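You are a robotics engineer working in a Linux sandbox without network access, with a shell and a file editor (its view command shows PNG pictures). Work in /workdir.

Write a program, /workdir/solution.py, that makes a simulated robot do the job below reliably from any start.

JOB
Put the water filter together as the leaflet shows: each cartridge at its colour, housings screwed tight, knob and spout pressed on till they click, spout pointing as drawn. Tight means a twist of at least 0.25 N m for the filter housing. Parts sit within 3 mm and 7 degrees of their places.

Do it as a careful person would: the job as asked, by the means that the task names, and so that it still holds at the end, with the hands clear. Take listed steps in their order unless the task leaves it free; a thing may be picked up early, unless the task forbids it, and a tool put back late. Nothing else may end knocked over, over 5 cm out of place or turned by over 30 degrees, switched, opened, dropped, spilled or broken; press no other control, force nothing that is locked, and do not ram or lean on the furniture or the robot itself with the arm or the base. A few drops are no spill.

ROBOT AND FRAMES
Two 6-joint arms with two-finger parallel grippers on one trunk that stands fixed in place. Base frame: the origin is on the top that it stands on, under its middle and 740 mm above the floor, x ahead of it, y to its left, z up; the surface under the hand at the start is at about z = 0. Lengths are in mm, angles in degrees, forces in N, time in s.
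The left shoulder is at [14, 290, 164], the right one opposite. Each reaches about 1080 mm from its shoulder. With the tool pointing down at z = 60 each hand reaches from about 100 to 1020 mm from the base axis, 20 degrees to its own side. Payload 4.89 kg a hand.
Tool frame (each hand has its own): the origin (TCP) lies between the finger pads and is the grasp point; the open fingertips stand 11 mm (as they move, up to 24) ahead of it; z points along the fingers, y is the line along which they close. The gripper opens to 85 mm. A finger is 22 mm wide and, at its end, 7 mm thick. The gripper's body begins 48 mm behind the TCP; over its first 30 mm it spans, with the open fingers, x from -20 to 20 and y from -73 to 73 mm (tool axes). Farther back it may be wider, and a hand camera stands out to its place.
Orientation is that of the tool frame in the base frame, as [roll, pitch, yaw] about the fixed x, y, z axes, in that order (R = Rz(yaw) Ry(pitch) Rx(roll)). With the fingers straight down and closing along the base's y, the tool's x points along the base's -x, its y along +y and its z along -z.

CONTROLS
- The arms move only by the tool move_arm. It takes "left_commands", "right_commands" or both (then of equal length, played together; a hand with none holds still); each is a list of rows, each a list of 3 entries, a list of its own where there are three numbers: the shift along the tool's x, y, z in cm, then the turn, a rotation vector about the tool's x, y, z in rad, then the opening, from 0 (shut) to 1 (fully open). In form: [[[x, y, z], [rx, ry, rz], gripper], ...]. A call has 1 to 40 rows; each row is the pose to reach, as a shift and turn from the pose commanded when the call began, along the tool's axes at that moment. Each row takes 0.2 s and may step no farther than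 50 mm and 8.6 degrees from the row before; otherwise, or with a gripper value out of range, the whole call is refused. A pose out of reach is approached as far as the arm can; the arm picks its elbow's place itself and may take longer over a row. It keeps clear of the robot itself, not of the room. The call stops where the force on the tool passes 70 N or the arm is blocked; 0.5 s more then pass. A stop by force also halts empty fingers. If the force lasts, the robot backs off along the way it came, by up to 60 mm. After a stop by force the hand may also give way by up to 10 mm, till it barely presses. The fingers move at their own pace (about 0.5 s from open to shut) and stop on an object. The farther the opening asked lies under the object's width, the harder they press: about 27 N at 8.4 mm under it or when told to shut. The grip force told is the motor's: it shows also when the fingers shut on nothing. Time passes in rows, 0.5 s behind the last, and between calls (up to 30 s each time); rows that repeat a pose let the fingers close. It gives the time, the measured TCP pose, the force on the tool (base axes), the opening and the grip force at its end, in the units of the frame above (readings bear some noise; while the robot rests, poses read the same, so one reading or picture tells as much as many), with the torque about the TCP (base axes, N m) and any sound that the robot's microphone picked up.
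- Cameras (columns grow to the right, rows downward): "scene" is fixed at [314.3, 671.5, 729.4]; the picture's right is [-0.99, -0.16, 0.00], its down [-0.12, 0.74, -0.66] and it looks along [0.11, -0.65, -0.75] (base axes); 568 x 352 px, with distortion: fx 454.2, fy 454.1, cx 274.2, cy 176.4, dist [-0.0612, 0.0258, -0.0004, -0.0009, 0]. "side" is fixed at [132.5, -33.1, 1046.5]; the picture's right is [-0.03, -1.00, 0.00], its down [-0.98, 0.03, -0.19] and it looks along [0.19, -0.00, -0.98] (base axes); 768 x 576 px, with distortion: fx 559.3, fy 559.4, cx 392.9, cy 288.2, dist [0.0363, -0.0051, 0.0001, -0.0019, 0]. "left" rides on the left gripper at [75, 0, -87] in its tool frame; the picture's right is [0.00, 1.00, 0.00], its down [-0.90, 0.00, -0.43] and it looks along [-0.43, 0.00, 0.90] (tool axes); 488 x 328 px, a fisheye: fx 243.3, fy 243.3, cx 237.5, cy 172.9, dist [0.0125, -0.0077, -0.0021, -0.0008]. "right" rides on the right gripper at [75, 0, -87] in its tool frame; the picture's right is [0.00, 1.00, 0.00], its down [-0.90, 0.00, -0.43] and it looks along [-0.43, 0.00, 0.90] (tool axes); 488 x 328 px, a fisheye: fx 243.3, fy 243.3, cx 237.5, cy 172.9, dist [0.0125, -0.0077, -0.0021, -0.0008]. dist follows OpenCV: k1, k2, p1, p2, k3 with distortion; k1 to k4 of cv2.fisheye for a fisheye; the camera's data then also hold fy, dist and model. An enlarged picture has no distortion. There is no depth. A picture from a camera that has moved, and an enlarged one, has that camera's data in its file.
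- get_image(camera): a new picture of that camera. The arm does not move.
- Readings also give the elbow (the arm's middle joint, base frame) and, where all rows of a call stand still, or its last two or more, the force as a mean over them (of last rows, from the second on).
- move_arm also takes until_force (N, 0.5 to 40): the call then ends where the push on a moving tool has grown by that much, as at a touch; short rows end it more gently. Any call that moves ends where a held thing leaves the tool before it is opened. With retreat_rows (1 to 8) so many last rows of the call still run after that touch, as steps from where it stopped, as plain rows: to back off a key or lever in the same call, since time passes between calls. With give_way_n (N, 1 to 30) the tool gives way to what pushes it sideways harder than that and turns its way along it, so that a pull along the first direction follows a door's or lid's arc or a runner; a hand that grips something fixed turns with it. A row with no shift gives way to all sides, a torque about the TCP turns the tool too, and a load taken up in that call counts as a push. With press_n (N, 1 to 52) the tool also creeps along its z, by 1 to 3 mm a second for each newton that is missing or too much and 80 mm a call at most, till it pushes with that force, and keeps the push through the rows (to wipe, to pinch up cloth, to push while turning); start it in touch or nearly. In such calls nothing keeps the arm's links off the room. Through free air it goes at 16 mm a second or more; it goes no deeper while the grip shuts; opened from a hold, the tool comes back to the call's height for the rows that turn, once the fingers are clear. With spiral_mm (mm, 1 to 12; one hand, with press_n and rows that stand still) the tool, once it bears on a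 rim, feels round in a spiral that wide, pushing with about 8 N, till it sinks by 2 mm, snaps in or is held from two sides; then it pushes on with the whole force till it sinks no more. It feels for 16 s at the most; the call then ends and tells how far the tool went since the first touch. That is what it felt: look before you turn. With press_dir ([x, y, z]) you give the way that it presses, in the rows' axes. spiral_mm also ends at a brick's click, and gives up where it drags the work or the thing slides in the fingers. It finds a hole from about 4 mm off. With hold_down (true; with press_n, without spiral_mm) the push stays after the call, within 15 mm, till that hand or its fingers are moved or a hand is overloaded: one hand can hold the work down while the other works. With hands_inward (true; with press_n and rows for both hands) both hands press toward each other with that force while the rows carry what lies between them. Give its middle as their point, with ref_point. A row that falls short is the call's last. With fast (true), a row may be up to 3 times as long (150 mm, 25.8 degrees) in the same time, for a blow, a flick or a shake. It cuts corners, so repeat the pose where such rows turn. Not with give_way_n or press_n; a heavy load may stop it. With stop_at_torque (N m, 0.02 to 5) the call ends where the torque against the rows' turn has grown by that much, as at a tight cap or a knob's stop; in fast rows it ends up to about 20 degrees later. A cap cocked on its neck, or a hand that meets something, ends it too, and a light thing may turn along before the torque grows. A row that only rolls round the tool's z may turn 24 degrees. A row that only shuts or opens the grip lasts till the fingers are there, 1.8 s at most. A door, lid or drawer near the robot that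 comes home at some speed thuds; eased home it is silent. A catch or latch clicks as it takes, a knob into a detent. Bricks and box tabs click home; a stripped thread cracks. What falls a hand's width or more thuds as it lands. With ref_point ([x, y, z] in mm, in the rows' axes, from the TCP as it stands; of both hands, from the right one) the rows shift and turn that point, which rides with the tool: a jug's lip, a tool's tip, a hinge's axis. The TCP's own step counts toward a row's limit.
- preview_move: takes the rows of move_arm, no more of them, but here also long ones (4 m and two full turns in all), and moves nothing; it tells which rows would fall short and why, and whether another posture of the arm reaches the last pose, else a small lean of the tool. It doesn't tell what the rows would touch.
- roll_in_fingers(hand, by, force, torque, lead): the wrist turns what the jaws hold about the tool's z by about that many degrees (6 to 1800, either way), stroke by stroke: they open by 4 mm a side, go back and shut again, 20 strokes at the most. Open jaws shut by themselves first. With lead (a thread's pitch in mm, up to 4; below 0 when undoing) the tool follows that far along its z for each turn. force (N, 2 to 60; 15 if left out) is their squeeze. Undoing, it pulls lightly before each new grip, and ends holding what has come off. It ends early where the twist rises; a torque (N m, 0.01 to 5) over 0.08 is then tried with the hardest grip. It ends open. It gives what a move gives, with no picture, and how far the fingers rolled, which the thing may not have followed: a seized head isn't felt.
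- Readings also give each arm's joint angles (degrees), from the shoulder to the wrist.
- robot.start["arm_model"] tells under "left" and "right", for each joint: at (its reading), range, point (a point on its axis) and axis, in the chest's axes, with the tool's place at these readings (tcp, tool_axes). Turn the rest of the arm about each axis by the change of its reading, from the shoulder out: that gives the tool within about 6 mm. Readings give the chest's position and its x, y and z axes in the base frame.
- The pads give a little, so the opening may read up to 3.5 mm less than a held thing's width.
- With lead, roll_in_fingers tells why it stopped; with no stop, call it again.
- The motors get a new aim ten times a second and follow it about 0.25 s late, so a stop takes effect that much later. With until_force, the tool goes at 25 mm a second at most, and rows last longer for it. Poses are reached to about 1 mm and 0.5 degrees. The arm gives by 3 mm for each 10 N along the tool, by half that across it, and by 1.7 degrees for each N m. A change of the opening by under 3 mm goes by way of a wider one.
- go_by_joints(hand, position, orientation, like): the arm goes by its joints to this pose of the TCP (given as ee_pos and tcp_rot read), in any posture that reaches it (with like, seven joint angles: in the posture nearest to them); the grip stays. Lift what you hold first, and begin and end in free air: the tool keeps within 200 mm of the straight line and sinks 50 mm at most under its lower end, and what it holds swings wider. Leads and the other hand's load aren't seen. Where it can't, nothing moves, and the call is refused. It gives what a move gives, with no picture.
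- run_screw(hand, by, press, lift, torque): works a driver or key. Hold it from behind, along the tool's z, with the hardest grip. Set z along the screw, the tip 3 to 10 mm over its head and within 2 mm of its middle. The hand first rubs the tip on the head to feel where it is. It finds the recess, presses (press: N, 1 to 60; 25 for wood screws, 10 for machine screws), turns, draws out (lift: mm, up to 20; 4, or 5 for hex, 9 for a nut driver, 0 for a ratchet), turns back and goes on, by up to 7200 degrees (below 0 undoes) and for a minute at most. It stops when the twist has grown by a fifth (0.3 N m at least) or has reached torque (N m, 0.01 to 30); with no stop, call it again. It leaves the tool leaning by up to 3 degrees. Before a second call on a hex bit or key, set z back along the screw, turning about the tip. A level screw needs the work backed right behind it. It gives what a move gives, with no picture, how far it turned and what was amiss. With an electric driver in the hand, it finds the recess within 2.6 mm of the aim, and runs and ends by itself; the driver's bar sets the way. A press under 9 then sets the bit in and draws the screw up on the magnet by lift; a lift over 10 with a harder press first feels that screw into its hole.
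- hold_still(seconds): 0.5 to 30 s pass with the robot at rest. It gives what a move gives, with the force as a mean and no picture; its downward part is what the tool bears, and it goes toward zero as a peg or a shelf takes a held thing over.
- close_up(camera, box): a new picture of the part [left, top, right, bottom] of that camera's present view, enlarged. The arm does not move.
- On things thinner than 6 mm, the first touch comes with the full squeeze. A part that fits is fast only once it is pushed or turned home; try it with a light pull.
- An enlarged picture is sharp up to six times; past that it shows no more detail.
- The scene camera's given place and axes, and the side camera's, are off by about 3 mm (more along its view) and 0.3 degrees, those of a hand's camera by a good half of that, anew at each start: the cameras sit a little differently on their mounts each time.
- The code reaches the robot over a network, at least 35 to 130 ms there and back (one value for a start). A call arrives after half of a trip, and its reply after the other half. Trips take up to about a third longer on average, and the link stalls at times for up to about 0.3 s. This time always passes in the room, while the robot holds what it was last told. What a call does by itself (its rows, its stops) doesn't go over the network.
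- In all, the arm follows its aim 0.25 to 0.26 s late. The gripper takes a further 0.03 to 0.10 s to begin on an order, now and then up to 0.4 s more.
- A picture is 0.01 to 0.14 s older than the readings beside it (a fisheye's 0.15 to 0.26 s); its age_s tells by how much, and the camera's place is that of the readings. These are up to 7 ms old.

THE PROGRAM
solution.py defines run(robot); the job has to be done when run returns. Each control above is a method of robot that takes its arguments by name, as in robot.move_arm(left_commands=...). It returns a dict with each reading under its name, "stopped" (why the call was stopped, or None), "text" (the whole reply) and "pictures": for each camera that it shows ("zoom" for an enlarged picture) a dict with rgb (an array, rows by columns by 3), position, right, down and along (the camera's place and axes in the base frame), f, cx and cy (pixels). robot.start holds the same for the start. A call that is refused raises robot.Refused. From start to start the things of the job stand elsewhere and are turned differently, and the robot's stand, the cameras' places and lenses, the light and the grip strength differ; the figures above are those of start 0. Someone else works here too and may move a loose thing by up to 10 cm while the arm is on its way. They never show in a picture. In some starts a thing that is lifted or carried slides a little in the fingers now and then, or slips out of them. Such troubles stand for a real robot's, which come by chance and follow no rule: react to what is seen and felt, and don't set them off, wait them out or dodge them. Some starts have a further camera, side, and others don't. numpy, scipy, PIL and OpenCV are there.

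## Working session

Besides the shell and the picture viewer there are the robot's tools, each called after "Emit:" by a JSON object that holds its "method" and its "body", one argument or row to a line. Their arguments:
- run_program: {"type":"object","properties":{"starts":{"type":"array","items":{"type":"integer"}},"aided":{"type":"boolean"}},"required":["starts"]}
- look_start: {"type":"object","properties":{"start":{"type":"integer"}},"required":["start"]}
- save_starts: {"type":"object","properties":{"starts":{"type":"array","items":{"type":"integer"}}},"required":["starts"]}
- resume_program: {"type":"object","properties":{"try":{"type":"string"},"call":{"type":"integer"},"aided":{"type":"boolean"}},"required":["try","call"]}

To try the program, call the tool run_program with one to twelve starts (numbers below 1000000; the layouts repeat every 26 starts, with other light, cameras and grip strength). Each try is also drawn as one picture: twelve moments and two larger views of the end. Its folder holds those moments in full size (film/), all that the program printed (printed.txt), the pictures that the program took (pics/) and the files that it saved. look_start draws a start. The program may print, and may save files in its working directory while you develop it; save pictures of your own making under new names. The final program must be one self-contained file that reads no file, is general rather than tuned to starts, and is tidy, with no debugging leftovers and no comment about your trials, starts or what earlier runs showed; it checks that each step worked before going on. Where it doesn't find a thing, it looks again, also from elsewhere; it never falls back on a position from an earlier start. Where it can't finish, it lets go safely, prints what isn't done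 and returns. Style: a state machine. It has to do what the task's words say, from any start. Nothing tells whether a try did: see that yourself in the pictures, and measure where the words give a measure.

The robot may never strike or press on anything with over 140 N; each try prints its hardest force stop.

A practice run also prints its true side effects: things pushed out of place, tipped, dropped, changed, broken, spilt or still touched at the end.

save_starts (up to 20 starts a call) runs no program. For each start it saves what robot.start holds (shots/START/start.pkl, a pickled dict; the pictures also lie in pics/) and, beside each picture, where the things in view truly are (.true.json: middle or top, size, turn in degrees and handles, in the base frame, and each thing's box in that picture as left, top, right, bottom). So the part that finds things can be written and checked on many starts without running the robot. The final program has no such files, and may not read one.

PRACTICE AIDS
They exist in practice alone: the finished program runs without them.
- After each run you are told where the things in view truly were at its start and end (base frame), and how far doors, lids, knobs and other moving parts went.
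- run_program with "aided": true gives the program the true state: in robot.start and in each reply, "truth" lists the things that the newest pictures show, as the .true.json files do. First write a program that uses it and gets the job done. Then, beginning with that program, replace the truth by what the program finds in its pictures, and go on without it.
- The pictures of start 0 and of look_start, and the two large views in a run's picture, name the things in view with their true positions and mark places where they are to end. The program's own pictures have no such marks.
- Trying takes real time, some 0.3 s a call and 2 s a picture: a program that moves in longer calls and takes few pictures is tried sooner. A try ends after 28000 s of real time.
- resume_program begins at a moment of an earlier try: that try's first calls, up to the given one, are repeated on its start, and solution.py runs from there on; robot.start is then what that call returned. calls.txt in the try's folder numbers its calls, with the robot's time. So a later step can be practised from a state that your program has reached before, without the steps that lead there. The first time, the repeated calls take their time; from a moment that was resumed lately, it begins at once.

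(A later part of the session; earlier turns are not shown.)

```bash
cd /workdir; cat src/e_scene.py src/f_arm.py
```

```text
# ---------------------------------------------------------------------------------------------
# Knowing what stands where
# ---------------------------------------------------------------------------------------------

FARTHEST_MOVE = 130     # a thing that seems to have been moved farther is a mistake, unless it has fallen


class Scene:
    """What is known to stand on the table. The parts that are home count as pieces of the base."""

    def __init__(self):
        self.base = self.leaflet = self.board = self.holder = None
        self.bounds = Thing(UNSEEN, Pose())
        self.loose = []
        self.mounted = {}   # the solids of the parts that are home, by kind and spot
        self.mirages = []   # what was taken for a part, but was not there at a closer look
        self.unsure = []    # where the spout may stand, while it is not known where it is
        self.upset = False  # whether a part may have fallen over

    @property
    def things(self):
        fixed = (self.bounds, self.base, self.leaflet, self.board, self.holder)
        return [thing for thing in fixed if thing] + self.loose

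    @property
    def spout_foot(self):
        return self.holder.pose.raised(SPOUT_IN_HOLDER).p

    def others(self, thing):
        return [other for other in self.things if other is not thing]

    def parts(self, kind):
        return [part for part in self.loose if part.kind is kind]

    def forget(self, kind):
        self.loose = [part for part in self.loose if part.kind is not kind]

    def mount(self, part, spot):
        """Make a part that is home a piece of the base."""
        self.loose.remove(part)
        seat = Pose((*spot, part.kind.seat))
        self.mounted[part.kind, spot] = [Solid(seat @ solid.pose, solid.half) for solid in part.kind.solids]
        self.base.kind = Kind(BASE.name, sum(self.mounted.values(), BASE.solids))

    def unmount(self, kind, spot):
        """Make a part that may have been knocked a loose one again."""
        del self.mounted[kind, spot]
        self.base.kind = Kind(BASE.name, sum(self.mounted.values(), BASE.solids))
        self.loose.append(Thing(kind, self.base.pose @ Pose((*spot, kind.seat)), is_doubtful=True))

    def find_stand(self, views, kind, known, in_front=()):
        """The base, the board or the holder: checked where it was, or else searched for."""
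        others = self.loose + list(in_front)
        length, width, height = 2 * kind.solids[0].half

        def refined(view, pose, reach):
            return fit([view], Thing(kind, pose), vec(1, 1, 0, 0, 0, 100 / length) * reach / 2, reach, others)

        def best(fits):
            return max(fits, key=lambda found: found.support, default=Fit(None))

        found = best(refined(view, known.pose, 6) for view in views if known)
        if found.support < 0.55:
            avoided = [thing for thing in (self.base, self.board, self.holder, self.bounds)
                       if thing and thing is not known and thing.kind is not UNSEEN]
            fits = []
            for view in views:
                score, pose = find_plate(view, kind.colour, length, width, min(height, 27), range(-90, 90, 3),
                                         others=avoided)
                poses = [pose, pose @ upright((0, 0, 0), 180)]
                if known:
                    poses = [max(poses, key=lambda pose: pose.R[:, 0] @ known.pose.R[:, 0])]
                is_credible = not known or len(views) > 1 or norm(pose.p - known.pose.p) < FARTHEST_MOVE
                fits += [refined(view, pose, 8) for pose in poses if score > 0.3 and is_credible]
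            if best(fits).support > found.support + 0.1:
                found = best(fits)
        return Thing(kind, found.pose) if found.support > 0.35 else None

    def find_base(self, views, in_front=(), tolerance=0):
        """Tell whether the base shows. A shift within the tolerance is put down to the pictures."""
        base = self.find_stand(views, self.base.kind if self.base else BASE, self.base, in_front)
        if base and not self.base:
            self.base, self.bounds = base, Thing(SURROUNDINGS, base.pose)
        if base and norm(base.pose(BASE.box.hull) - self.base.pose(BASE.box.hull)).max() > tolerance:
            self.base = base
        return base is not None

    def find_leaflet(self, views):
        yaws = heading(self.base.pose.R[:, 0]) + np.arange(-30, 31, 3)
        score, pose = max((find_plate(view, "white", 420, 0, 0, yaws, (1, 0, 0, 0), [self.base, self.bounds])
                           for view in views), key=lambda found: found[0])
        is_as_known = self.leaflet and abs(self.leaflet.pose.inverse()(pose.p)[1]) < 12
        if score > 0.35 and not is_as_known:
            self.leaflet = Thing(LEAFLET, pose)

    def find_supports(self, views):
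        self.board = self.find_stand(views, BOARD, self.board) or self.board
        self.holder = self.find_stand(views, HOLDER, self.holder) or self.holder

    def score(self, views, part, others):
        """How well a part matches the pictures in which it should be plain to see; None if there are none."""
        scores = []
        for view in views:
            free, pixels = uncovered(view, part.kind, others), view.project(part.skin)
            if np.mean(view.shows(pixels) * sample(free, pixels[None])[0]) > 0.6:
                scores.append(match(view, part, free, 7)[0])
        return np.mean(scores) - 0.1 * part.is_lying if scores else None

    def distrust(self, part):
        """By how much a match counts less where there have been mirages."""
        return 0.2 * sum(mirage.kind is part.kind and norm(mirage.middle - part.middle) < 20 for mirage in self.mirages)

    def search(self, views, kind, count, instead=None):
        """The likeliest parts of a kind that are not known yet, at most so many."""
        others = self.others(instead)
        guesses = [(view, part) for view in views
                   for part in find_parts(view, kind, others, kind.tilts if self.upset else (0,))]
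        scored = [((self.score(views, part, others) or kind.least_score) - self.distrust(part), view, part)
                  for view, part in guesses]
        found = []
        for score, view, part in sorted(scored, key=lambda item: -item[0]):
            if len(found) < count and score >= kind.least_score and is_possible(view, part, found):
                found.append(Thing(kind, part.pose, is_doubtful=self.upset))
        return found

    def follow(self, views):
        """Keep up with the loose parts that have been moved."""
        for part in self.loose:
            others = self.others(part)
            score = None if part.kind is SPOUT else self.score(views, part, others)
            if score is not None and score < part.kind.least_score:
                for found in self.search(views, part.kind, 1, instead=part):
                    is_near = self.upset or norm(found.pose.p - part.pose.p) < FARTHEST_MOVE
                    if is_near and (self.score(views, found, others) or 0) > 1.4 * score:
                        part.pose, part.is_doubtful = found.pose, found.is_doubtful

    def complete(self, views, kinds):
        """Look for the parts that are wanted and not known; the black ones last, as they are easily mistaken."""
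        for kind in sorted(dict.fromkeys(kinds), key=lambda kind: kind.colour == "black"):
            lacking = kinds.count(kind) - len(self.parts(kind))
            if lacking > 0:
                self.loose += self.search(views, kind, lacking)
        return all(len(self.parts(kind)) >= kinds.count(kind) for kind in kinds)

    def likely_poses(self, part, view, tilts):
        """The ways of resting about its place that match a picture best, for a part that may have fallen."""
        kind, others = part.kind, self.others(part)
        free, place = uncovered(view, kind, others), (*part.middle[:2], resting_height(kind, part.middle, others))
        found = [match(view, Thing(kind, posture.shifted(place)), free, 55) for posture in postures(kind, tilts)]
        return [thing.pose for _, thing in sorted(found, key=lambda item: -item[0])[:25]]

    def identify(self, part, view, zooms):
        """Find out how a part rests, be it askew on something else; tell whether it is there at all.

        The last of the enlarged pictures is taken from the view.
        """
        kind, others = part.kind, self.others(part)
        if kind is SPOUT:
            part.close_looks = tuple(zooms)
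            return self.confirm(part, view, fit_fallen_spout(zooms, part.middle, 50, others), FALLEN_SUPPORT)
        guesses = [part.pose] + self.likely_poses(part, view, kind.tilts)
        if 90 in kind.tilts:
            guesses += find_lying(view, kind, part.middle, 55)[:8]
        found = best_fit(zooms, kind, guesses, (4, 4, 0, 0, 0, 5), 5, others)
        if kind.leans and len(zooms) > 1:
            guesses = [found.pose] + self.likely_poses(part, view, kind.leans)
            askew = best_fit(zooms, kind, guesses, (4, 4, 5, 5, 5, 5), 5, others)
            is_flipped = askew.pose.axis[2] * found.pose.axis[2] < -0.99     # and so it would have to float
            found = askew if askew.evidence > 1.3 * max(found.evidence, 10) and not is_flipped else found
        return self.confirm(part, view, found)

    def measure(self, part, view, closer):
        """Find a part's place exactly, from a close view and its enlargement; tell whether it is there at all."""
        kind, others = part.kind, self.others(part)
        if kind is SPOUT and part.is_standing:
            is_in_holder = self.holder and self.holder.distance(part.pose.p[None])[0] < 0
            found = fit_standing_spout(closer, [self.spout_foot if is_in_holder else part.pose.p], others)
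        elif kind is SPOUT:
            found = fit_spout([*part.close_looks, closer], [part.pose], others)
        else:
            found = best_fit([closer], kind, [part.pose], (4, 4, 0, 0, 0, 5 * part.is_lying), 8, others)
        return self.confirm(part, view, found)

    def confirm(self, part, view, found, least_for_spout=SPOUT_SUPPORT):
        """Take over a fit or, if it is too poor, dismiss the part."""
        seen = Thing(part.kind, found.pose)
        if part.kind is SPOUT:
            is_there = found.support > least_for_spout
        else:
            score, leniency = self.score([view], seen, self.others(part)) or 1, 1 if seen.is_standing else 0.6
            is_there = found.support > 0.25 * leniency and score >= part.kind.least_score * leniency
        if is_there:
            part.pose = found.pose
        else:
            self.dismiss(part)
        return is_there

    def dismiss(self, part):
        """Forget a part, and don't be taken in by it again."""
        self.loose.remove(part)
        self.mirages.append(part)

    def room(self, points, part):
        """How far points are from all but this part. The robot counts as bigger than it is, as it is hard to work near."""
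        robot = [MAST[0].distance(points) - 60] + [foot.distance(points) - 110 for foot in ARM_FEET]
        return np.min([thing.distance(points) for thing in self.others(part)] + robot, axis=0)

    def free_spots(self, part, radius):
        """Places on the table with this much room around them, the best first."""
        spots = self.base.pose(corners(np.arange(-360, 361, 40), np.arange(-300, 61, 40), [10]))
        room = self.room(spots, part) - radius
        order = np.argsort(norm(spots - part.middle) - 5 * np.minimum(room, 60))
        return [spots[i] * (1, 1, 0) for i in order if room[i] > 0 and spots[i, 0] > 100]

    def read_labels(self, view):
        """The cartridges in the order of the colours on the base's front."""
        patch = corners(np.linspace(-30, 30, 21), [0], (-6, -4, 4, 6))
        pixels = [view.project((self.base.pose @ label.pose)(patch))[None] for label in LABELS]
        return max(permutations(CARTRIDGES), key=lambda kinds: sum(
            sample(view.shade(kind.colour), at).mean() for kind, at in zip(kinds, pixels)))


# ---------------------------------------------------------------------------------------------
# Moving the arms
# ---------------------------------------------------------------------------------------------

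ROW_TIME, ROW_SHIFT, ROW_TURN, MOST_ROWS = 0.2, 44, 8, 40
PARKS = [vec(pan, -20, 60, 40, 90, 0) for pan in (45, 0, -45)]
TRAVEL_ROOM = vec(18, 28, 12, 20)   # to the things, the arm itself, the mast and the other arm
WORK_ROOM = vec(2, 18, 0, 10)
HOVER = 60                          # the tool looks from this far above its work
BACK_OFF = Pose((0, 0, -100))       # this takes slanting fingers clear of the spout
FINGER_PLAY = 18                    # by this much the fingers open wider than a part
COMPLIANCE = vec(0.15, 0.15, 0.3)   # mm for each N


class Setback(Exception):
    """A step did not go as it should."""


class Rig:
    """The robot, its latest readings, what it has heard, and the scene around it."""

    def __init__(self, robot):
        self.robot, self.reply = robot, robot.start
        self.sounds = []
        self.scene = Scene()
        self.arms = [Arm(self, side) for side in ("left", "right")]

    def call(self, control, **arguments):
        reply = getattr(self.robot, control)(**arguments)
        if "left_ee_pos" in reply:
            self.reply = reply
        for heard in re.findall(r"^heard: (.*)", reply["text"], re.MULTILINE):
            self.sounds += re.findall(r"snap|click|pop", heard)
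        return reply


class Arm:
    def __init__(self, rig, side):
        self.rig, self.side = rig, side
        self.kinematics = Kinematics(side, rig.reply["arm_model"][side]["point"][0])
        self.aim, self.opening = self.pose, FULL_GAP    # as commanded
        self.load = None    # the held thing, with its pose in the tool frame
        self.mount, self.cast, self.is_calibrated = CAMERA, None, False
        picture = rig.reply["pictures"].get(side) or rig.call("get_image", camera=side)["pictures"][side]
        self.camera_offset = tool_of(picture).p - self.pose.p

    def reading(self, name):
        return np.array(self.rig.reply[f"{self.side}_{name}"], float)

    @property
    def other(self):
        return next(arm for arm in self.rig.arms if arm is not self)

    @property
    def pose(self):
        return Pose(self.reading("ee_pos"), Rotation.from_euler("xyz", self.reading("tcp_rot"), True).as_matrix())

    @property
    def joints(self):
        return self.kinematics.joints(self.pose)

    @property
    def gap(self):
        return float(self.reading("finger_gap"))

    @property
    def held(self):
        """The load where it is in the room, as a list of one thing or none."""
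        return [Thing(self.load.kind, self.pose @ self.load.pose)] if self.load else []

    def look(self, box=None):
        """A picture from the hand camera, or an enlarged part of it."""
        if box:
            picture = self.rig.call("close_up", camera=self.side, box=box)["pictures"]["zoom"]
        else:
            picture = self.rig.call("get_image", camera=self.side)["pictures"][self.side]
        arms = (joined(arm.spheres(arm.joints), without="link ends") for arm in self.rig.arms)
        links = [np.c_[centres[0], radii] for centres, radii in arms]
        tool = tool_of(picture).shifted(-self.camera_offset)
        view = View(picture, tool, self.mount, np.concatenate([MAST_SPHERES, *links]), self.cast)
        self.cast = view.cast
        return view

    def zoom(self, view, points):
        """An enlarged picture of the part of a view that shows these points."""
        pixels = view.project(points)
        middle, half = (pixels.min(axis=0) + pixels.max(axis=0)) / 2, np.ptp(pixels, axis=0).max() / 2 + 25
        middle = np.clip(middle, 40, view.size - 40)
        return self.look(np.clip([middle - half, middle + half], 0, view.size).round().astype(int).ravel().tolist())

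    def closer(self, view, part, solids=slice(None)):
        """A picture that is good enough to measure a part in: chrome needs an enlarged one."""
        if part.kind.colour != "chrome":
            return view
        return self.zoom(view, part.pose(np.concatenate([solid.hull for solid in part.kind.solids[solids]])))

    def find_load(self, view):
        """See how the held part sits in the fingers; tell whether it shows."""
        view = self.closer(view, self.held[0], slice(3))
        hand = hand_spheres(self.gap)
        blind, view.blind = view.blind, view.robot_mask(np.c_[view.tool(hand[:, :3]), hand[:, 3]])
        found = fit_held(view, self.load)
        if found.support < (0.45 if self.load.kind is SPOUT else 0.3):
            return False
        self.load.pose = found.pose
        return True

    def spheres(self, qs, gap=None, load=None):
        hand = hand_spheres(self.gap if gap is None else gap)
        if load:
            hand = np.r_[hand, np.c_[load.skin, np.zeros(len(load.skin))]]
        return self.kinematics.spheres(qs, hand)

    def room(self, qs, gap=None, load=None, ignore=(), other=None):
        """For rows of joint angles: the distances that TRAVEL_ROOM lists."""
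        links = self.spheres(qs, gap, load)
        centres, radii = joined(links, without="shoulder")
        scene = self.rig.scene
        distances = [thing.distance(centres) for thing in scene.things + scene.unsure if thing not in ignore]
        to_things = (np.min([centres[..., 2] + WORK_ROOM[0], *distances], axis=0) - radii).min(axis=1)
        to_itself = np.min([sphere_gap(links[a], links[b]) for a in ("hand", "wrist")
                            for b in ("shoulder", "upper arm")], axis=0)
        centres, radii = joined(links, without="link ends")
        to_mast = np.min([(solid.distance(centres) - radii).min(axis=1) for solid in MAST], axis=0)
        others = joined(self.other.spheres(self.other.joints if other is None else other), without="link ends")
        return np.stack([to_things, to_itself, to_mast, sphere_gap((centres, radii), others)], axis=1)

    def rows(self, poses, opening):
        rows, twist = [], np.zeros(3)
        for step in (self.aim.inverse() @ pose for pose in poses):
            short = turn_vector(step.R)
            twist = min((short + laps * 2 * np.pi * unit(short) for laps in (0, -1, 1)), key=lambda v: norm(v - twist))
            rows.append([(step.p / 10).tolist(), twist.tolist(), opening / FULL_GAP])
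        return {f"{self.side}_commands": rows}

    def track(self, expected=None):
        """Keep up with the commanded pose, from which rows count and which the readings show only roughly."""
        felt = self.pose.shifted(-self.reading("ft_force") * COMPLIANCE)
        if expected is None or norm(felt.p - expected.p) > 8:
            self.aim = felt
        else:
            self.aim = between(expected, felt, 0.3 / max(norm(felt.p - expected.p) / 1.5, 1))

    def play(self, poses, **options):
        """Run one call of rows through the poses."""
        reply = self.rig.call("move_arm", **self.rows(poses, self.opening), **options)
        fell_short, is_lost = "out of reach" in reply["text"], "left the tool" in reply["text"]
        self.track(None if fell_short or reply["stopped"] or "press_n" in options else poses[-1])
        if self.load and (is_lost or self.gap < self.load.kind.width - 5):
            name, self.load = self.load.kind.name, None
            self.rig.scene.upset = True
            raise Setback(f"the {name} slipped out of the fingers")
        if fell_short and norm(self.pose.p - poses[-1].p) > 6 or reply["stopped"] and not options and not is_lost:
            raise Setback(f"the {self.side} arm did not get to its goal: {reply['stopped'] or 'out of reach'}")
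        return reply

    def glide(self, goal, speed=150, rest=0, **options):
        """Move in a straight line, then stand still for some rows."""
        count = max(norm(goal.p - self.aim.p) / (speed * ROW_TIME), turn_angle(self.aim.R.T @ goal.R) / ROW_TURN, 1)
        shares = np.linspace(0, 1, min(int(np.ceil(count)), MOST_ROWS - rest) + 1)[1:]
        return self.play([between(self.aim, goal, share) for share in shares] + rest * [goal], **options)

    def set_fingers(self, opening):
        self.opening = float(np.clip(opening, 0, FULL_GAP))
        return self.play([self.aim])

    def feel_to(self, goal, speed, force):
        """Move slowly in a straight line; tell whether the tool met something on the way."""
        return bool(self.glide(goal, speed, until_force=force)["stopped"])

    def press(self, force, **options):
        """Push straight down."""
        self.play(8 * [self.aim], press_n=force, press_dir=(-self.aim.R[2]).tolist(), **options)

    def relax(self):
        """Give way until the tool no longer pushes on anything."""
        if norm(self.reading("ft_force")) > 4:
            self.glide(self.pose)

    def line(self, a, b):
        """Rows of joint angles that lead from a to b in steps that the arm accepts."""
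        qs = np.linspace(a, b, 31)
        tcp, axes = self.kinematics.chain(qs)[3:]
        twists = Rotation.from_matrix(axes[:-1].transpose(0, 2, 1) @ axes[1:]).magnitude()
        effort = np.max([norm(np.diff(tcp, axis=0)) / ROW_SHIFT, np.degrees(twists) / ROW_TURN,
                         np.abs(np.diff(qs, axis=0)).max(axis=1) / (1.5 * ROW_TURN)], axis=0)
        spent = np.r_[0, np.cumsum(effort + 1e-6)]
        shares = np.interp(np.linspace(0, spent[-1], int(np.ceil(spent[-1])) + 1), spent, np.linspace(0, 1, 31))
        return a + shares[1:, None] * (b - a)

    def is_clear(self, qs, gap):
        """Whether a path keeps its distance; near and above its ends it may be as close as these are."""
        qs = np.r_[qs[:1], np.stack([(qs[:-1] + qs[1:]) / 2, qs[1:]], axis=1).reshape(-1, 6)]
        room = self.room(qs, gap, self.load)
        way = np.r_[0, np.cumsum(norm(np.diff(self.kinematics.chain(qs)[3][:, :2], axis=0)))][:, None]
        near_ends = np.minimum(room[0] - 5 + 0.1 * way, room[-1] - 1.5 + 0.1 * (way[-1] - way))
        return np.all(room >= np.minimum(TRAVEL_ROOM, near_ends))

    def routes(self, target):
        """Clear paths to these joint angles, the shortest first."""
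        kinematics, start = self.kinematics, self.joints
        gap = max(self.gap, self.opening)

        def away(q, back):
            """Ways to leave a pose: straight up, or else back along the fingers and then up."""
            pose = kinematics.poses(q)[0] @ Pose((0, 0, -back))
            raised = (kinematics.reach(pose.raised(height)) for height in range(0 if back else 40, 241, 40))
            stops = list(takewhile(lambda stop: stop is not None, raised))
            return [stops[:count] for count in (0, 1, 3, 6) if count <= len(stops)]

        def through(stops):
            stops = [start, *stops, target]
            return np.concatenate([[start]] + [self.line(a, b) for a, b in zip(stops, stops[1:])])

        detours = [[np.r_[pan, lift, elbow, lift + elbow, 90, (start[5] + target[5]) / 2]]
                   for pan in (start[0], (start[0] + target[0]) / 2, target[0], 10)
                   for lift, elbow in ((-20, 100), (10, 65), (-20, 60))]
        for back, middles in product((0, 60), ([[]], detours)):
            paths = [through(rise + middle + drop[::-1])
                     for rise, middle, drop in product(away(start, back), middles, away(target, 0))]
            yield from (path for path in sorted(paths, key=len) if self.is_clear(path, gap))

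    def refusal(self, poses):
        """The first of these poses that the robot itself finds out of its reach, if any."""
        picked = [poses[i] for i in np.unique(np.linspace(0, len(poses) - 1, MOST_ROWS).round().astype(int))]
        widest = max(self.opening, self.load.kind.width + FINGER_PLAY if self.load else 0)
        try:
            reply = self.rig.call("preview_move", **self.rows(picked, widest))
        except self.rig.robot.Refused:
            return picked[len(picked) // 2]
        short = re.search(r"fall short: row (\d+)", reply["text"])
        return short and picked[int(short[1]) - 1]

    def travel(self, goal, then=()):
        """Go round all that is in the way to a pose, if the poses in `then` can be reached from it."""
        target, barred = self.kinematics.reach(goal), []
        for path in self.routes(target) if target is not None else ():
            poses = self.kinematics.poses(path[1:])
            if any(is_close(pose, bar) for pose, bar in product(poses, barred)):
                continue
            barred.append(self.refusal([*poses, *then]))
            if not barred[-1]:
                self.follow(poses)
                return True
            if len(barred) > 10 or any(is_close(pose, barred[-1]) for pose in (goal, *then)):
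                break
        return False

    def withdraw(self, backward=False):
        """Draw the hand up from its work or, if asked or where the arm is too cramped for that, back."""
        up, back = self.aim.raised(HOVER), self.aim @ Pose((0, 0, -HOVER))
        for goal in (self.aim @ BACK_OFF, back, up) if backward else (up, back):
            if not self.refusal([goal]):
                self.glide(goal, speed=70, rest=1)
                break

    def follow(self, poses):
        while poses:
            count = len(list(takewhile(lambda pose: turn_angle(self.aim.R.T @ pose.R) < 165, poses[:MOST_ROWS - 2])))
            leg, poses = poses[:count], poses[count:]
            self.play([between(self.aim, leg[0], 0.5)] + leg + leg[-1:])

    def is_parked(self):
        return any(np.abs(self.joints - park).max() < 5 for park in PARKS)

    def park(self):
        if not self.is_parked() and not any(self.travel(pose) for pose in self.kinematics.poses(PARKS)):
            raise Setback(f"the {self.side} arm finds no way to its resting place")
```

```bash
cd /workdir; cat src/g_plan.py
```

```text
# ---------------------------------------------------------------------------------------------
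# Choosing a grasp
# ---------------------------------------------------------------------------------------------

SQUEEZE = 9         # the fingers are told to shut this much under a part's width
SHOVE = 60          # a part that no grasp reaches is pushed this far


class Goal(Enum):
    """Where a part is taken: to its seat, or to a free spot of the table from which it can be taken better."""
    SEAT = auto()
    UPRIGHT = auto()
    ON_SIDE = auto()


@dataclass
class Grasp:
    arm: Arm
    part: Thing
    hold: Pose      # the tool in the part's frame
    goal: Goal
    cost: float
    setbacks: int = 0

    @property
    def tool(self):
        return self.part.pose @ self.hold


def slant(tool):
    return 180 - tool.tilt


def holds(part, lean, goal):
    """The ways to hold a part with the tool this far off its axis, each from the deepest to the shallowest.

    A part is held by its top, unless it is to lie on its side: then by its foot, or anywhere if it lies already.
    """
    kind = part.kind
    pinches, depth, yaws, leans = [kind.pinch], kind.depth, range(0, 360, 15), {lean, -lean}
    ends = [Pose()]
    if kind is SPOUT and part.is_lying:
        pinches, depth, leans = TUBE_PINCHES, TUBE_DEPTH, [lean]     # with the plug on the camera's side
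    elif kind is SPOUT:
        yaws = (0, 180)
    elif goal is Goal.ON_SIDE and part.is_lying:
        ends, pinches = [Pose(), kind.reversal], [kind.pinch, kind.height / 2 * UP]
    elif goal is Goal.ON_SIDE:
        ends = [kind.reversal]
    for end, pinch, yaw, lean in product(ends, pinches, yaws, leans):
        tool = end @ tool_pose(pinch, yaw, lean)
        yield [tool @ Pose((0, 0, share * depth - fingertip(kind.width))) for share in (1, 0.75, 0.5, 0.33)]


def effort(arm, tool, width, part=None, slack=0, play=FINGER_PLAY):
    """How awkward it is to hold a part of this width at a tool pose and above it; infinite where it can't be done."""
    qs = [arm.kinematics.reach(tool.raised(height)) for height in (0, HOVER / 3, HOVER)]
    if any(q is None for q in qs):
        return np.inf
    spare = np.concatenate([arm.room(qs, gap, ignore=[part], other=PARKS[0]) - WORK_ROOM
                            for gap in {width, width + play}])
    if spare.min() < -slack:
        return np.inf
    cramped = np.maximum(14 - spare.min(axis=1), 0).mean()
    elbow, swing, roll = qs[0][[2, 4, 5]]
    folded = np.maximum([elbow - 145, abs(swing - 90) - 40, 0.1 * (abs(roll) - 120)], 0).sum()
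    return slant(tool) + 2 * cramped + folded


def placings(arm, part, hold, goal, seat, slack=0):
    """The part's poses at its goal that this hold allows, each with its cost, the best first."""
    kind, found = part.kind, []
    if goal is Goal.SEAT:
        lift = 3.5 - min(hand_bottom(hold, kind.width), 0)
        for yaw in range(0, 360, 15) if kind is not SPOUT else range(-105, 106, 15) if part.is_lying else [0]:
            pose = seat @ upright((0, 0, 0), yaw)
            tool = (pose @ hold).raised(lift)
            view_across = tool.R[:, 0] @ seat.R[:, 1]
            cost = effort(arm, tool, kind.width, part, slack)
            if kind is SPOUT and part.is_lying and effort(arm, tool @ BACK_OFF, kind.width, part, slack) == np.inf:
                continue
            found.append((cost + 8 * (1 - abs(view_across)) + 4 * view_across, pose))
    else:
        posture = kind.resting(turn(Y, 90 * (goal is Goal.ON_SIDE)) @ turn(UP, -heading(hold.axis)))
        posture = posture.raised(np.clip(-hand_bottom(posture @ hold, kind.width), 0, 5 * slack))
        radius = (kind.height if goal is Goal.ON_SIDE else kind.width) / 2 + 25
        for rank, spot in enumerate(arm.rig.scene.free_spots(part, radius)[:30]):
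            poses = [upright(spot, yaw) @ posture for yaw in range(0, 360, 30)]
            found += [(effort(arm, pose @ hold, kind.width, part, slack) + rank, pose) for pose in poses]
            if sum(cost < np.inf for cost, _ in found) >= 12:
                break
    return sorted((item for item in found if item[0] < np.inf), key=lambda item: item[0])


def grasps(rig, parts, lean, goal, seat, failed):
    """The best grasps on these parts from which they can be taken to the goal. Those that have failed come last,
    and are left out after the second time.
    """
    found = []
    for arm, part in product(rig.arms, parts):
        kind, placing_costs = part.kind, {}
        for depths in holds(part, lean, goal):
            tool = part.pose @ depths[0]
            if slant(tool) > 62 or abs(tool.R[2, 1]) > 0.55 or arm.kinematics.reach(tool) is None:
                continue
            costs = (effort(arm, part.pose @ hold, kind.width, part) + 10 * i for i, hold in enumerate(depths))
            cost, hold = next(((cost, hold) for cost, hold in zip(costs, depths) if cost < np.inf), (np.inf, None))
            if hold is None:
                continue
            alike = tuple(np.r_[hold.R[0 if kind is SPOUT else 2:].ravel(), hold.p[2] / 100].round(2))
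            if alike not in placing_costs:
                options = placings(arm, part, hold, goal, seat)
                placing_costs[alike] = options[0][0] if options else np.inf
            turning = np.abs(arm.kinematics.joints(tool) - arm.joints).max()
            cost += placing_costs[alike] + 0.03 * turning + 6 * (not arm.other.is_parked())
            cost += 0.01 * norm(tool.p - seat.p) + 0.03 * norm(tool.p - arm.kinematics.base)
            cost += 30 * abs(tool.R[2, 1]) + (0, 30, np.inf)[min(sum(is_close(tool, other) for other in failed), 2)]
            eye = (tool.raised(HOVER) @ CAMERA).p
            cost += 25 * any(solid.hides(eye, part.middle[None], 15)[0] for solid in MAST)
            if kind is SPOUT:
                cost += 25 * (hold.R[0, 0] > 0.5)   # the gooseneck would hide the plug from the camera
                hand = hand_spheres(kind.width + FINGER_PLAY)
                cost += 0 if np.all(part.distance((part.pose @ hold)(hand[:, :3])) > hand[:, 3]) else np.inf
            if cost < np.inf:
                found.append(Grasp(arm, part, hold, goal, cost))
    return sorted(found, key=lambda grasp: grasp.cost)[:8]


def tactics(part):
    """The goals and leans with which to try to take a part, in the order of choice."""
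    if part.kind is SPOUT:
        return [(Goal.SEAT, lean) for lean in ((60, 75, 45, 90) if part.is_lying else (0, 15, 30, 45))]
    if part.is_standing:
        by_table = [(Goal.UPRIGHT, lean) for lean in (0, 30, 45, 60)]
        return [(Goal.SEAT, 0), (Goal.SEAT, 15), *by_table, (Goal.SEAT, 30)]
    by_top = [(Goal.UPRIGHT, lean) for lean in (60, 70, 45, 90, 30) if part.is_lying]
    return by_top + [(Goal.ON_SIDE, lean) for lean in ((90, 70, 45) if part.is_lying else (45, 60, 35))]


def shoves(rig, part):
    """Arms, with the poses between which their shut fingers can push a part to more room, the best first."""
    obstacles = rig.scene.others(part) + MAST + ARM_FEET

    def room(shift):
        return np.minimum(rig.scene.room(part.skin + shift, part), 40).mean()

    def is_open(shift):
        return all(thing.distance(part.skin + shift).min() > min(thing.distance(part.skin).min(), 0) - 4
                   for thing in obstacles)

    def gain(way):
        """The room that is won for each push, where it may take several."""
        pushes = takewhile(lambda count: is_open(count * way), (0.2, 0.5, 1, 2, 3, 4))
        return max([(room(count * way) - room(0)) / count for count in pushes if count >= 1], default=0)

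    ways = circle(SHOVE, 0, 24) @ turn(UP, heading(part.pose.axis)).T
    for way in sorted((way for way in ways if gain(way) > 0), key=gain, reverse=True):
        for lean, height in product((0, 25, -25, 50, -50), (0.5, 0.15, 0.85)):
            behind = part.pose(height * part.kind.height * UP) - np.linspace(0, 2, 71)[:, None] * way
            tips = behind[np.argmax(part.distance(behind) > 16)] - part.kind.width / 4 * UP
            for arm, yaw in product(sorted(rig.arms, key=lambda arm: norm(arm.kinematics.base - tips)), range(0, 360, 30)):
                start = tool_pose(tips, yaw, lean) @ Pose((0, 0, -fingertip(0)))
                end = start.shifted(way * (1 + 10 / SHOVE))
                if effort(arm, start, 0, play=0) + effort(arm, end, 0, part, play=0) < np.inf:
                    yield arm, start, end


def likeliest_hole(touches):
    """Where the socket's hole lies, going by how far the plug sank into its funnel at these points."""
    spots = corners(*2 * [np.arange(-10, 10.1, 0.5)], [0])
    funnel = np.interp(norm(spots[:, None, :2] - touches[:, :2]), (0.5, 1.5, 3.8), (12, 4, 0))
    sunk = touches[:, 2].max() - touches[:, 2]
    return spots[np.argmin((norm(spots) / 4) ** 2 + np.minimum((funnel - sunk) ** 2, 9).sum(axis=1))]


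def outlooks(rig, part, faces, angle, nearest, tried):
    """Arms and tool poses from which a face of a part is seen at about this angle to its axis, the best first.

    Each face is given as a pose whose z points into it. The poses that have been tried come later.
    """
    found = []
    for face, yaw, lean, distance in product(faces, range(0, 360, 30), (-20, 0, 20), nearest + vec(0, 70, 160)):
        camera = tool_pose((0, 0, 0), yaw, lean) @ CAMERA
        eye, off = face.p - distance * camera.axis, abs(turn_angle(turn_onto(face.axis, camera.axis)) - angle)
        if off < 57 and not any(thing.hides(eye, face.p[None] + 10 * UP, 5)[0] for thing in rig.scene.others(part)):
            tool = tool_pose(eye - camera.p, yaw, lean)
            cost = distance + 3 * off + 50 * sum(turn_angle(tool.R.T @ pose.R) < 10 and norm(tool.p - pose.p) < 50
                                                 for pose in tried)
            found += [(cost + 0.1 * (norm(tool.p - arm.pose.p) + norm(tool.p - arm.kinematics.base)), arm, tool)
                      for arm in rig.arms]
    return ((arm, tool) for _, arm, tool in sorted(found, key=lambda item: item[0])
            if effort(arm, tool, FULL_GAP, slack=-10, play=0) < np.inf)
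```

```bash
cd /workdir; sed -n 1,300p src/h_job.py
```

```text
# ---------------------------------------------------------------------------------------------
# The job
# ---------------------------------------------------------------------------------------------

# From where the table is searched: which hand, its place, its yaw and its lean.
OUTLOOKS = [(0, (385, 240, 430), 0, -15), (1, (385, -140, 430), 0, -15),
            (0, (250, 150, 400), 0, -20), (1, (270, -200, 400), 0, -20),
            (0, (430, 260, 350), 0, 0), (1, (430, -160, 350), 0, 0),
            (0, (350, 80, 400), -90, -10), (1, (350, -20, 400), 90, -10)]
# From where a camera's mount is measured, over the base; the last place faces the labels.
MOUNT_VIEWS = [((-40, 0, 175), 0), ((40, 0, 175), 180), ((0, -100, 190), 90)]
MOUNT_ZOOM = [158, 40, 318, 200]
PITCH, TIGHT = 3, 0.4
MOST_SETBACKS = 12


class State(Enum):
    SURVEY = auto()
    CALIBRATE = auto()
    CHOOSE = auto()
    ACCEPT = auto()
    REOPEN = auto()
    TRACE = auto()
    INSPECT = auto()
    SHOVE = auto()
    AIM = auto()
    GRASP = auto()
    CARRY = auto()
    SET_DOWN = auto()
    ALIGN = auto()
    INSERT = auto()
    PROBE = auto()
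    SCREW = auto()
    CLICK = auto()
    RELEASE = auto()
    CHECK = auto()
    RECOVER = auto()
    FINISH = auto()
    END = auto()


@dataclass(eq=False)
class Step:
    kind: Kind
    spot: tuple
    setbacks: int = 0
    first_sound: int = 0        # the sounds from this one on belong to the step
    is_tight: bool = False


class Job:
    """The state machine. Each state is a method that returns the next state or raises a Setback."""

    def __init__(self, robot):
        self.rig = Rig(robot)
        self.scene = self.rig.scene
        self.steps = self.leaflet_steps(CARTRIDGES)
        self.arm, self.grip = self.rig.arms[0], None
        self.bare = []      # the steps of the cartridges that are home, but have no housing over them yet
        self.is_shaken = False  # whether something may have fallen on these
        self.tried = []     # tool poses of looks, shoves and failed grasps, which had better not be repeated

    @staticmethod
    def leaflet_steps(cartridges):
        return ([Step(SEAL, neck) for neck in NECKS] + [Step(*pair) for pair in zip(cartridges, NECKS)]
                + [Step(HOUSING, neck) for neck in NECKS] + [Step(KNOB, STEM), Step(SPOUT, SOCKET)])

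    def run(self):
        state = State.SURVEY
        while state is not State.END:
            try:
                state = getattr(self, state.name.lower())()
            except (Setback, self.rig.robot.Refused) as trouble:
                print(f"{state.name.lower()}: {trouble}")
                if state is State.FINISH:
                    break
                self.step.setbacks += 1
                state = State.RECOVER
            if state is not State.END and self.steps and self.step.setbacks > MOST_SETBACKS:
                state = State.FINISH
        for step in self.steps:
            print(f"Not done: the {step.kind.name} at {step.spot} on the base.")
        if not self.steps:
            print("The water filter is assembled.")

    @property
    def step(self):
        return self.steps[0]

    @property
    def seat(self):
        return self.scene.base.pose @ Pose((*self.step.spot, self.step.kind.seat))

    @property
    def foot(self):
        """The height of the held part's foot."""
        return self.arm.held[0].pose.p[2]

    @property
    def passing_height(self):
        """At which the part's foot is safely above all that stands on its seat."""
        return 16 + max(solid.hull[:, 2].max() for solid in self.scene.base.kind.solids
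                        if norm(solid.pose.p[:2] - self.step.spot) < 5)

    @property
    def has_clicked(self):
        sounds = self.rig.sounds[self.step.first_sound:]
        return bool(sounds) and sounds[-1] != "pop"

    @property
    def holds_tube(self):
        """Whether a fallen spout is in the hand. It is only stood in its socket, and then taken anew from above."""
        return self.step.kind is SPOUT and self.grip.part.is_lying

    @property
    def table_goal(self):
        """How the held part is put out of the hand when it can't go to its seat."""
        return Goal.ON_SIDE if self.step.kind is SPOUT or self.grip.goal is Goal.ON_SIDE else Goal.UPRIGHT

    def over_seat(self, height):
        """The tool pose that has the held part upright over its seat, with its foot at this height."""
        held = self.arm.held[0].pose
        axes = self.seat.R if self.step.kind is SPOUT and not self.holds_tube else turn_onto(held.axis, UP) @ held.R
        return Pose((*self.seat.p[:2], height), axes) @ self.arm.load.pose.inverse()

    def points_aside(self, part):
        return part.kind is SPOUT and abs(heading(self.seat.R.T @ part.pose.R[:, 0])) > 5.5

    def is_at_seat(self, part):
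        """Whether a part takes up the step's seat, be it askew."""
        return part.kind is self.step.kind and norm((part.middle - self.seat.p)[:2]) < 25

    def is_on_seat(self, part):
        return part.kind is self.step.kind and norm((part.pose.p - self.seat.p)[:2]) < 4 and part.pose.tilt < 7

    def is_home(self, part):
        is_fast = {HOUSING: self.step.is_tight, KNOB: self.has_clicked, SPOUT: self.has_clicked}.get(part.kind, True)
        is_down = part.pose.p[2] < self.seat.p[2] + 4.5
        return self.is_on_seat(part) and is_down and is_fast and not self.points_aside(part)

    def find_on_seat(self, views):
        """Whether the pictures show the step's part on its seat, at any height; if so, the scene learns of it."""
        kind = self.step.kind
        self.scene.loose = [part for part in self.scene.loose if not self.is_at_seat(part)]
        guesses = [self.seat.raised(rise) for rise in np.arange(0, kind.entry - kind.seat + 3, 4)]
        if kind is SPOUT:
            best = fit_standing_spout(views[-1], [guess.p for guess in guesses], self.scene.things)
        else:
            best = max((best_fit([view], kind, guesses, (1, 1, 2, 1, 1, 0), 4, self.scene.things) for view in views),
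                       key=lambda found: found.evidence)
        part = Thing(kind, best.pose, is_doubtful=self.scene.upset and len(views) > 1)
        if best.support < (SPOUT_SUPPORT if kind is SPOUT else 0.25) or not self.is_on_seat(part):
            return False
        self.scene.loose.append(part)
        return True

    def find_in_holder(self, arm, view):
        """Whether the spout shows in its holder; if so, the scene learns which way it points."""
        scene = self.scene
        if not scene.holder:
            return False
        around = scene.spout_foot + np.r_[circle(66, 135), [25 * UP]]
        if view.shows(view.project(around)).mean() < 0.9:
            return False
        others = [thing for thing in scene.things if thing.kind is not SPOUT]
        found = fit_standing_spout(arm.zoom(view, around), [scene.spout_foot], others)
        if found.support > SPOUT_SUPPORT:
            scene.forget(SPOUT)
            scene.loose.append(Thing(SPOUT, found.pose))
        return found.support > SPOUT_SUPPORT

    def look_at(self, part, faces, angle=0, nearest=170):
        """A picture that shows one of these faces of a part; None if no camera gets there."""
        for self.arm, tool in islice(outlooks(self.rig, part, faces, angle, nearest, self.tried), 12):
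            self.arm.other.park()
            self.arm.opening = FULL_GAP
            if self.arm.travel(tool):
                self.tried.append(tool)
                return self.arm.look()
        return None

    def let_go(self):
        arm = self.arm
        arm.relax()
        arm.load = None
        arm.set_fingers(self.step.kind.width + FINGER_PLAY)
        arm.withdraw(backward=self.holds_tube)

    # -- the states --

    def survey(self):
        """Look over the table, from more and more places, until all that is needed has been seen."""
        scene, views = self.scene, []
        is_sought = not self.arm.load and self.step.kind is not SPOUT
        needed = [step.kind for step in self.steps[not is_sought:] if step.kind is not SPOUT]
        knows_spout = self.step.kind is SPOUT   # in its own step, it is traced from close by
        for index, (hand, point, yaw, lean) in enumerate(OUTLOOKS):
            arm = self.rig.arms[hand]
            arm.other.park()
            if arm.load or not arm.travel(tool_pose(point, yaw, lean)):
                continue
            views.append(arm.look())
            if index == 0 or not scene.find_base(views, tolerance=9 * arm.is_calibrated):
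                continue
            scene.find_leaflet(views)
            scene.find_supports(views)
            scene.follow(views)
            if arm.is_calibrated and is_sought:
                self.find_on_seat(views)
            knows_spout = knows_spout or self.find_in_holder(arm, views[-1])
            if scene.complete(views, needed) and scene.leaflet and knows_spout:
                break
        if not scene.leaflet:
            raise Setback("the base and its leaflet are not to be seen")
        if scene.holder and not knows_spout and not scene.parts(SPOUT):
            scene.unsure = [Thing(ANY_SPOUT, Pose(scene.spout_foot))]
        if not all(arm.is_calibrated for arm in self.rig.arms):
            return State.CALIBRATE
        return State.CARRY if self.arm.load else State.CHOOSE

    def calibrate(self):
        """Measure how each camera sits on its hand, with the base as the gauge, and read the labels."""
        scene = self.scene
        for arm in sorted(self.rig.arms, key=Arm.is_parked):
            if arm.is_calibrated:
                continue
            arm.other.park()
            views = []
            for point, yaw in MOUNT_VIEWS:
                tool = scene.base.pose @ tool_pose(point, yaw)
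                if any(arm.travel(tool.raised(height)) for height in (0, 50)):
                    views += [arm.look(MOUNT_ZOOM), arm.look()]
            if len(views) < 4:
                raise Setback(f"the {arm.side} camera gets no good view of the base")
            scene.find_base(views[-1:])
            found = fit(views, scene.base, (3, 3, 0, 0, 0, 1), 8, scene.loose, mount_spread=(2, 2, 2, 0.2, 0.2, 0.2))
            if found.support < 0.45:
                raise Setback(f"the {arm.side} camera's pictures of the base don't agree")
            scene.base.pose, arm.is_calibrated = found.pose, True
            arm.mount = views[-1].mount = arm.mount @ found.mount_error
            self.steps = self.leaflet_steps(scene.read_labels(views[-1]))
            scene.follow(views[-1:])
        return State.CHOOSE

    def choose(self):
        """Pick a part for the step, an arm and a grasp, and go to above it."""
        kind = self.step.kind
        parts = self.scene.parts(kind)
        if kind is SPOUT and all(part.is_doubtful and part.is_standing for part in parts):
            return State.TRACE
        if not parts:
            self.scene.mirages.clear()
            self.scene.upset = True
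            raise Setback(f"no {kind.name} is to be seen")
        parts = list(filter(self.is_at_seat, parts)) or parts
        if any(part.is_doubtful for part in parts):
            return State.INSPECT
        if self.is_home(parts[0]):
            return State.ACCEPT
        standing = [part for part in parts if part.is_standing]
        if self.is_shaken and standing == parts and not self.is_at_seat(parts[0]):
            return State.REOPEN
        if kind is SPOUT:
            self.scene.unsure = []
        is_seated = self.is_on_seat(parts[0])
        for group in [[part] for part in parts if part not in standing and part.bumps < 2] + [standing]:
            for goal, lean in tactics(group[0])[:1 if is_seated else None] if group else ():
                for self.grip in grasps(self.rig, group, lean, goal, self.seat, self.tried):
                    self.arm = self.grip.arm
                    self.arm.other.park()
                    self.arm.opening = min(kind.width + FINGER_PLAY, FULL_GAP)
                    if self.arm.travel(self.grip.tool.raised(HOVER), then=[self.grip.tool]):
                        return State.AIM
        if is_seated:
            raise Setback(f"no hand can reach the {kind.name}")
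        return State.SHOVE

    def accept(self):
        """The part is home: go on to the next step."""
        part = next(filter(self.is_home, self.scene.loose))
        done = self.steps.pop(0)
        self.scene.mount(part, done.spot)
        self.bare = [step for step in self.bare if step.spot != done.spot] + [done] * (done.kind in CARTRIDGES)
        if not self.steps:
            return State.FINISH
        self.step.first_sound = len(self.rig.sounds)
        return State.CHOOSE

    def reopen(self):
        """After a fall, go through the steps of the bare cartridges again: they are easily knocked askew."""
        for step in self.bare:
            self.scene.unmount(step.kind, step.spot)
        self.steps, self.bare, self.is_shaken = self.bare + self.steps, [], False
        return State.CHOOSE

    def trace(self):
        """Look for the spout from close by: in its socket, in its holder, and lying around them."""
        scene, best = self.scene, (SPOUT_SUPPORT, None)
        stands = [self.seat.p, scene.spout_foot] if scene.holder else [self.seat.p]
        scene.forget(SPOUT)
```

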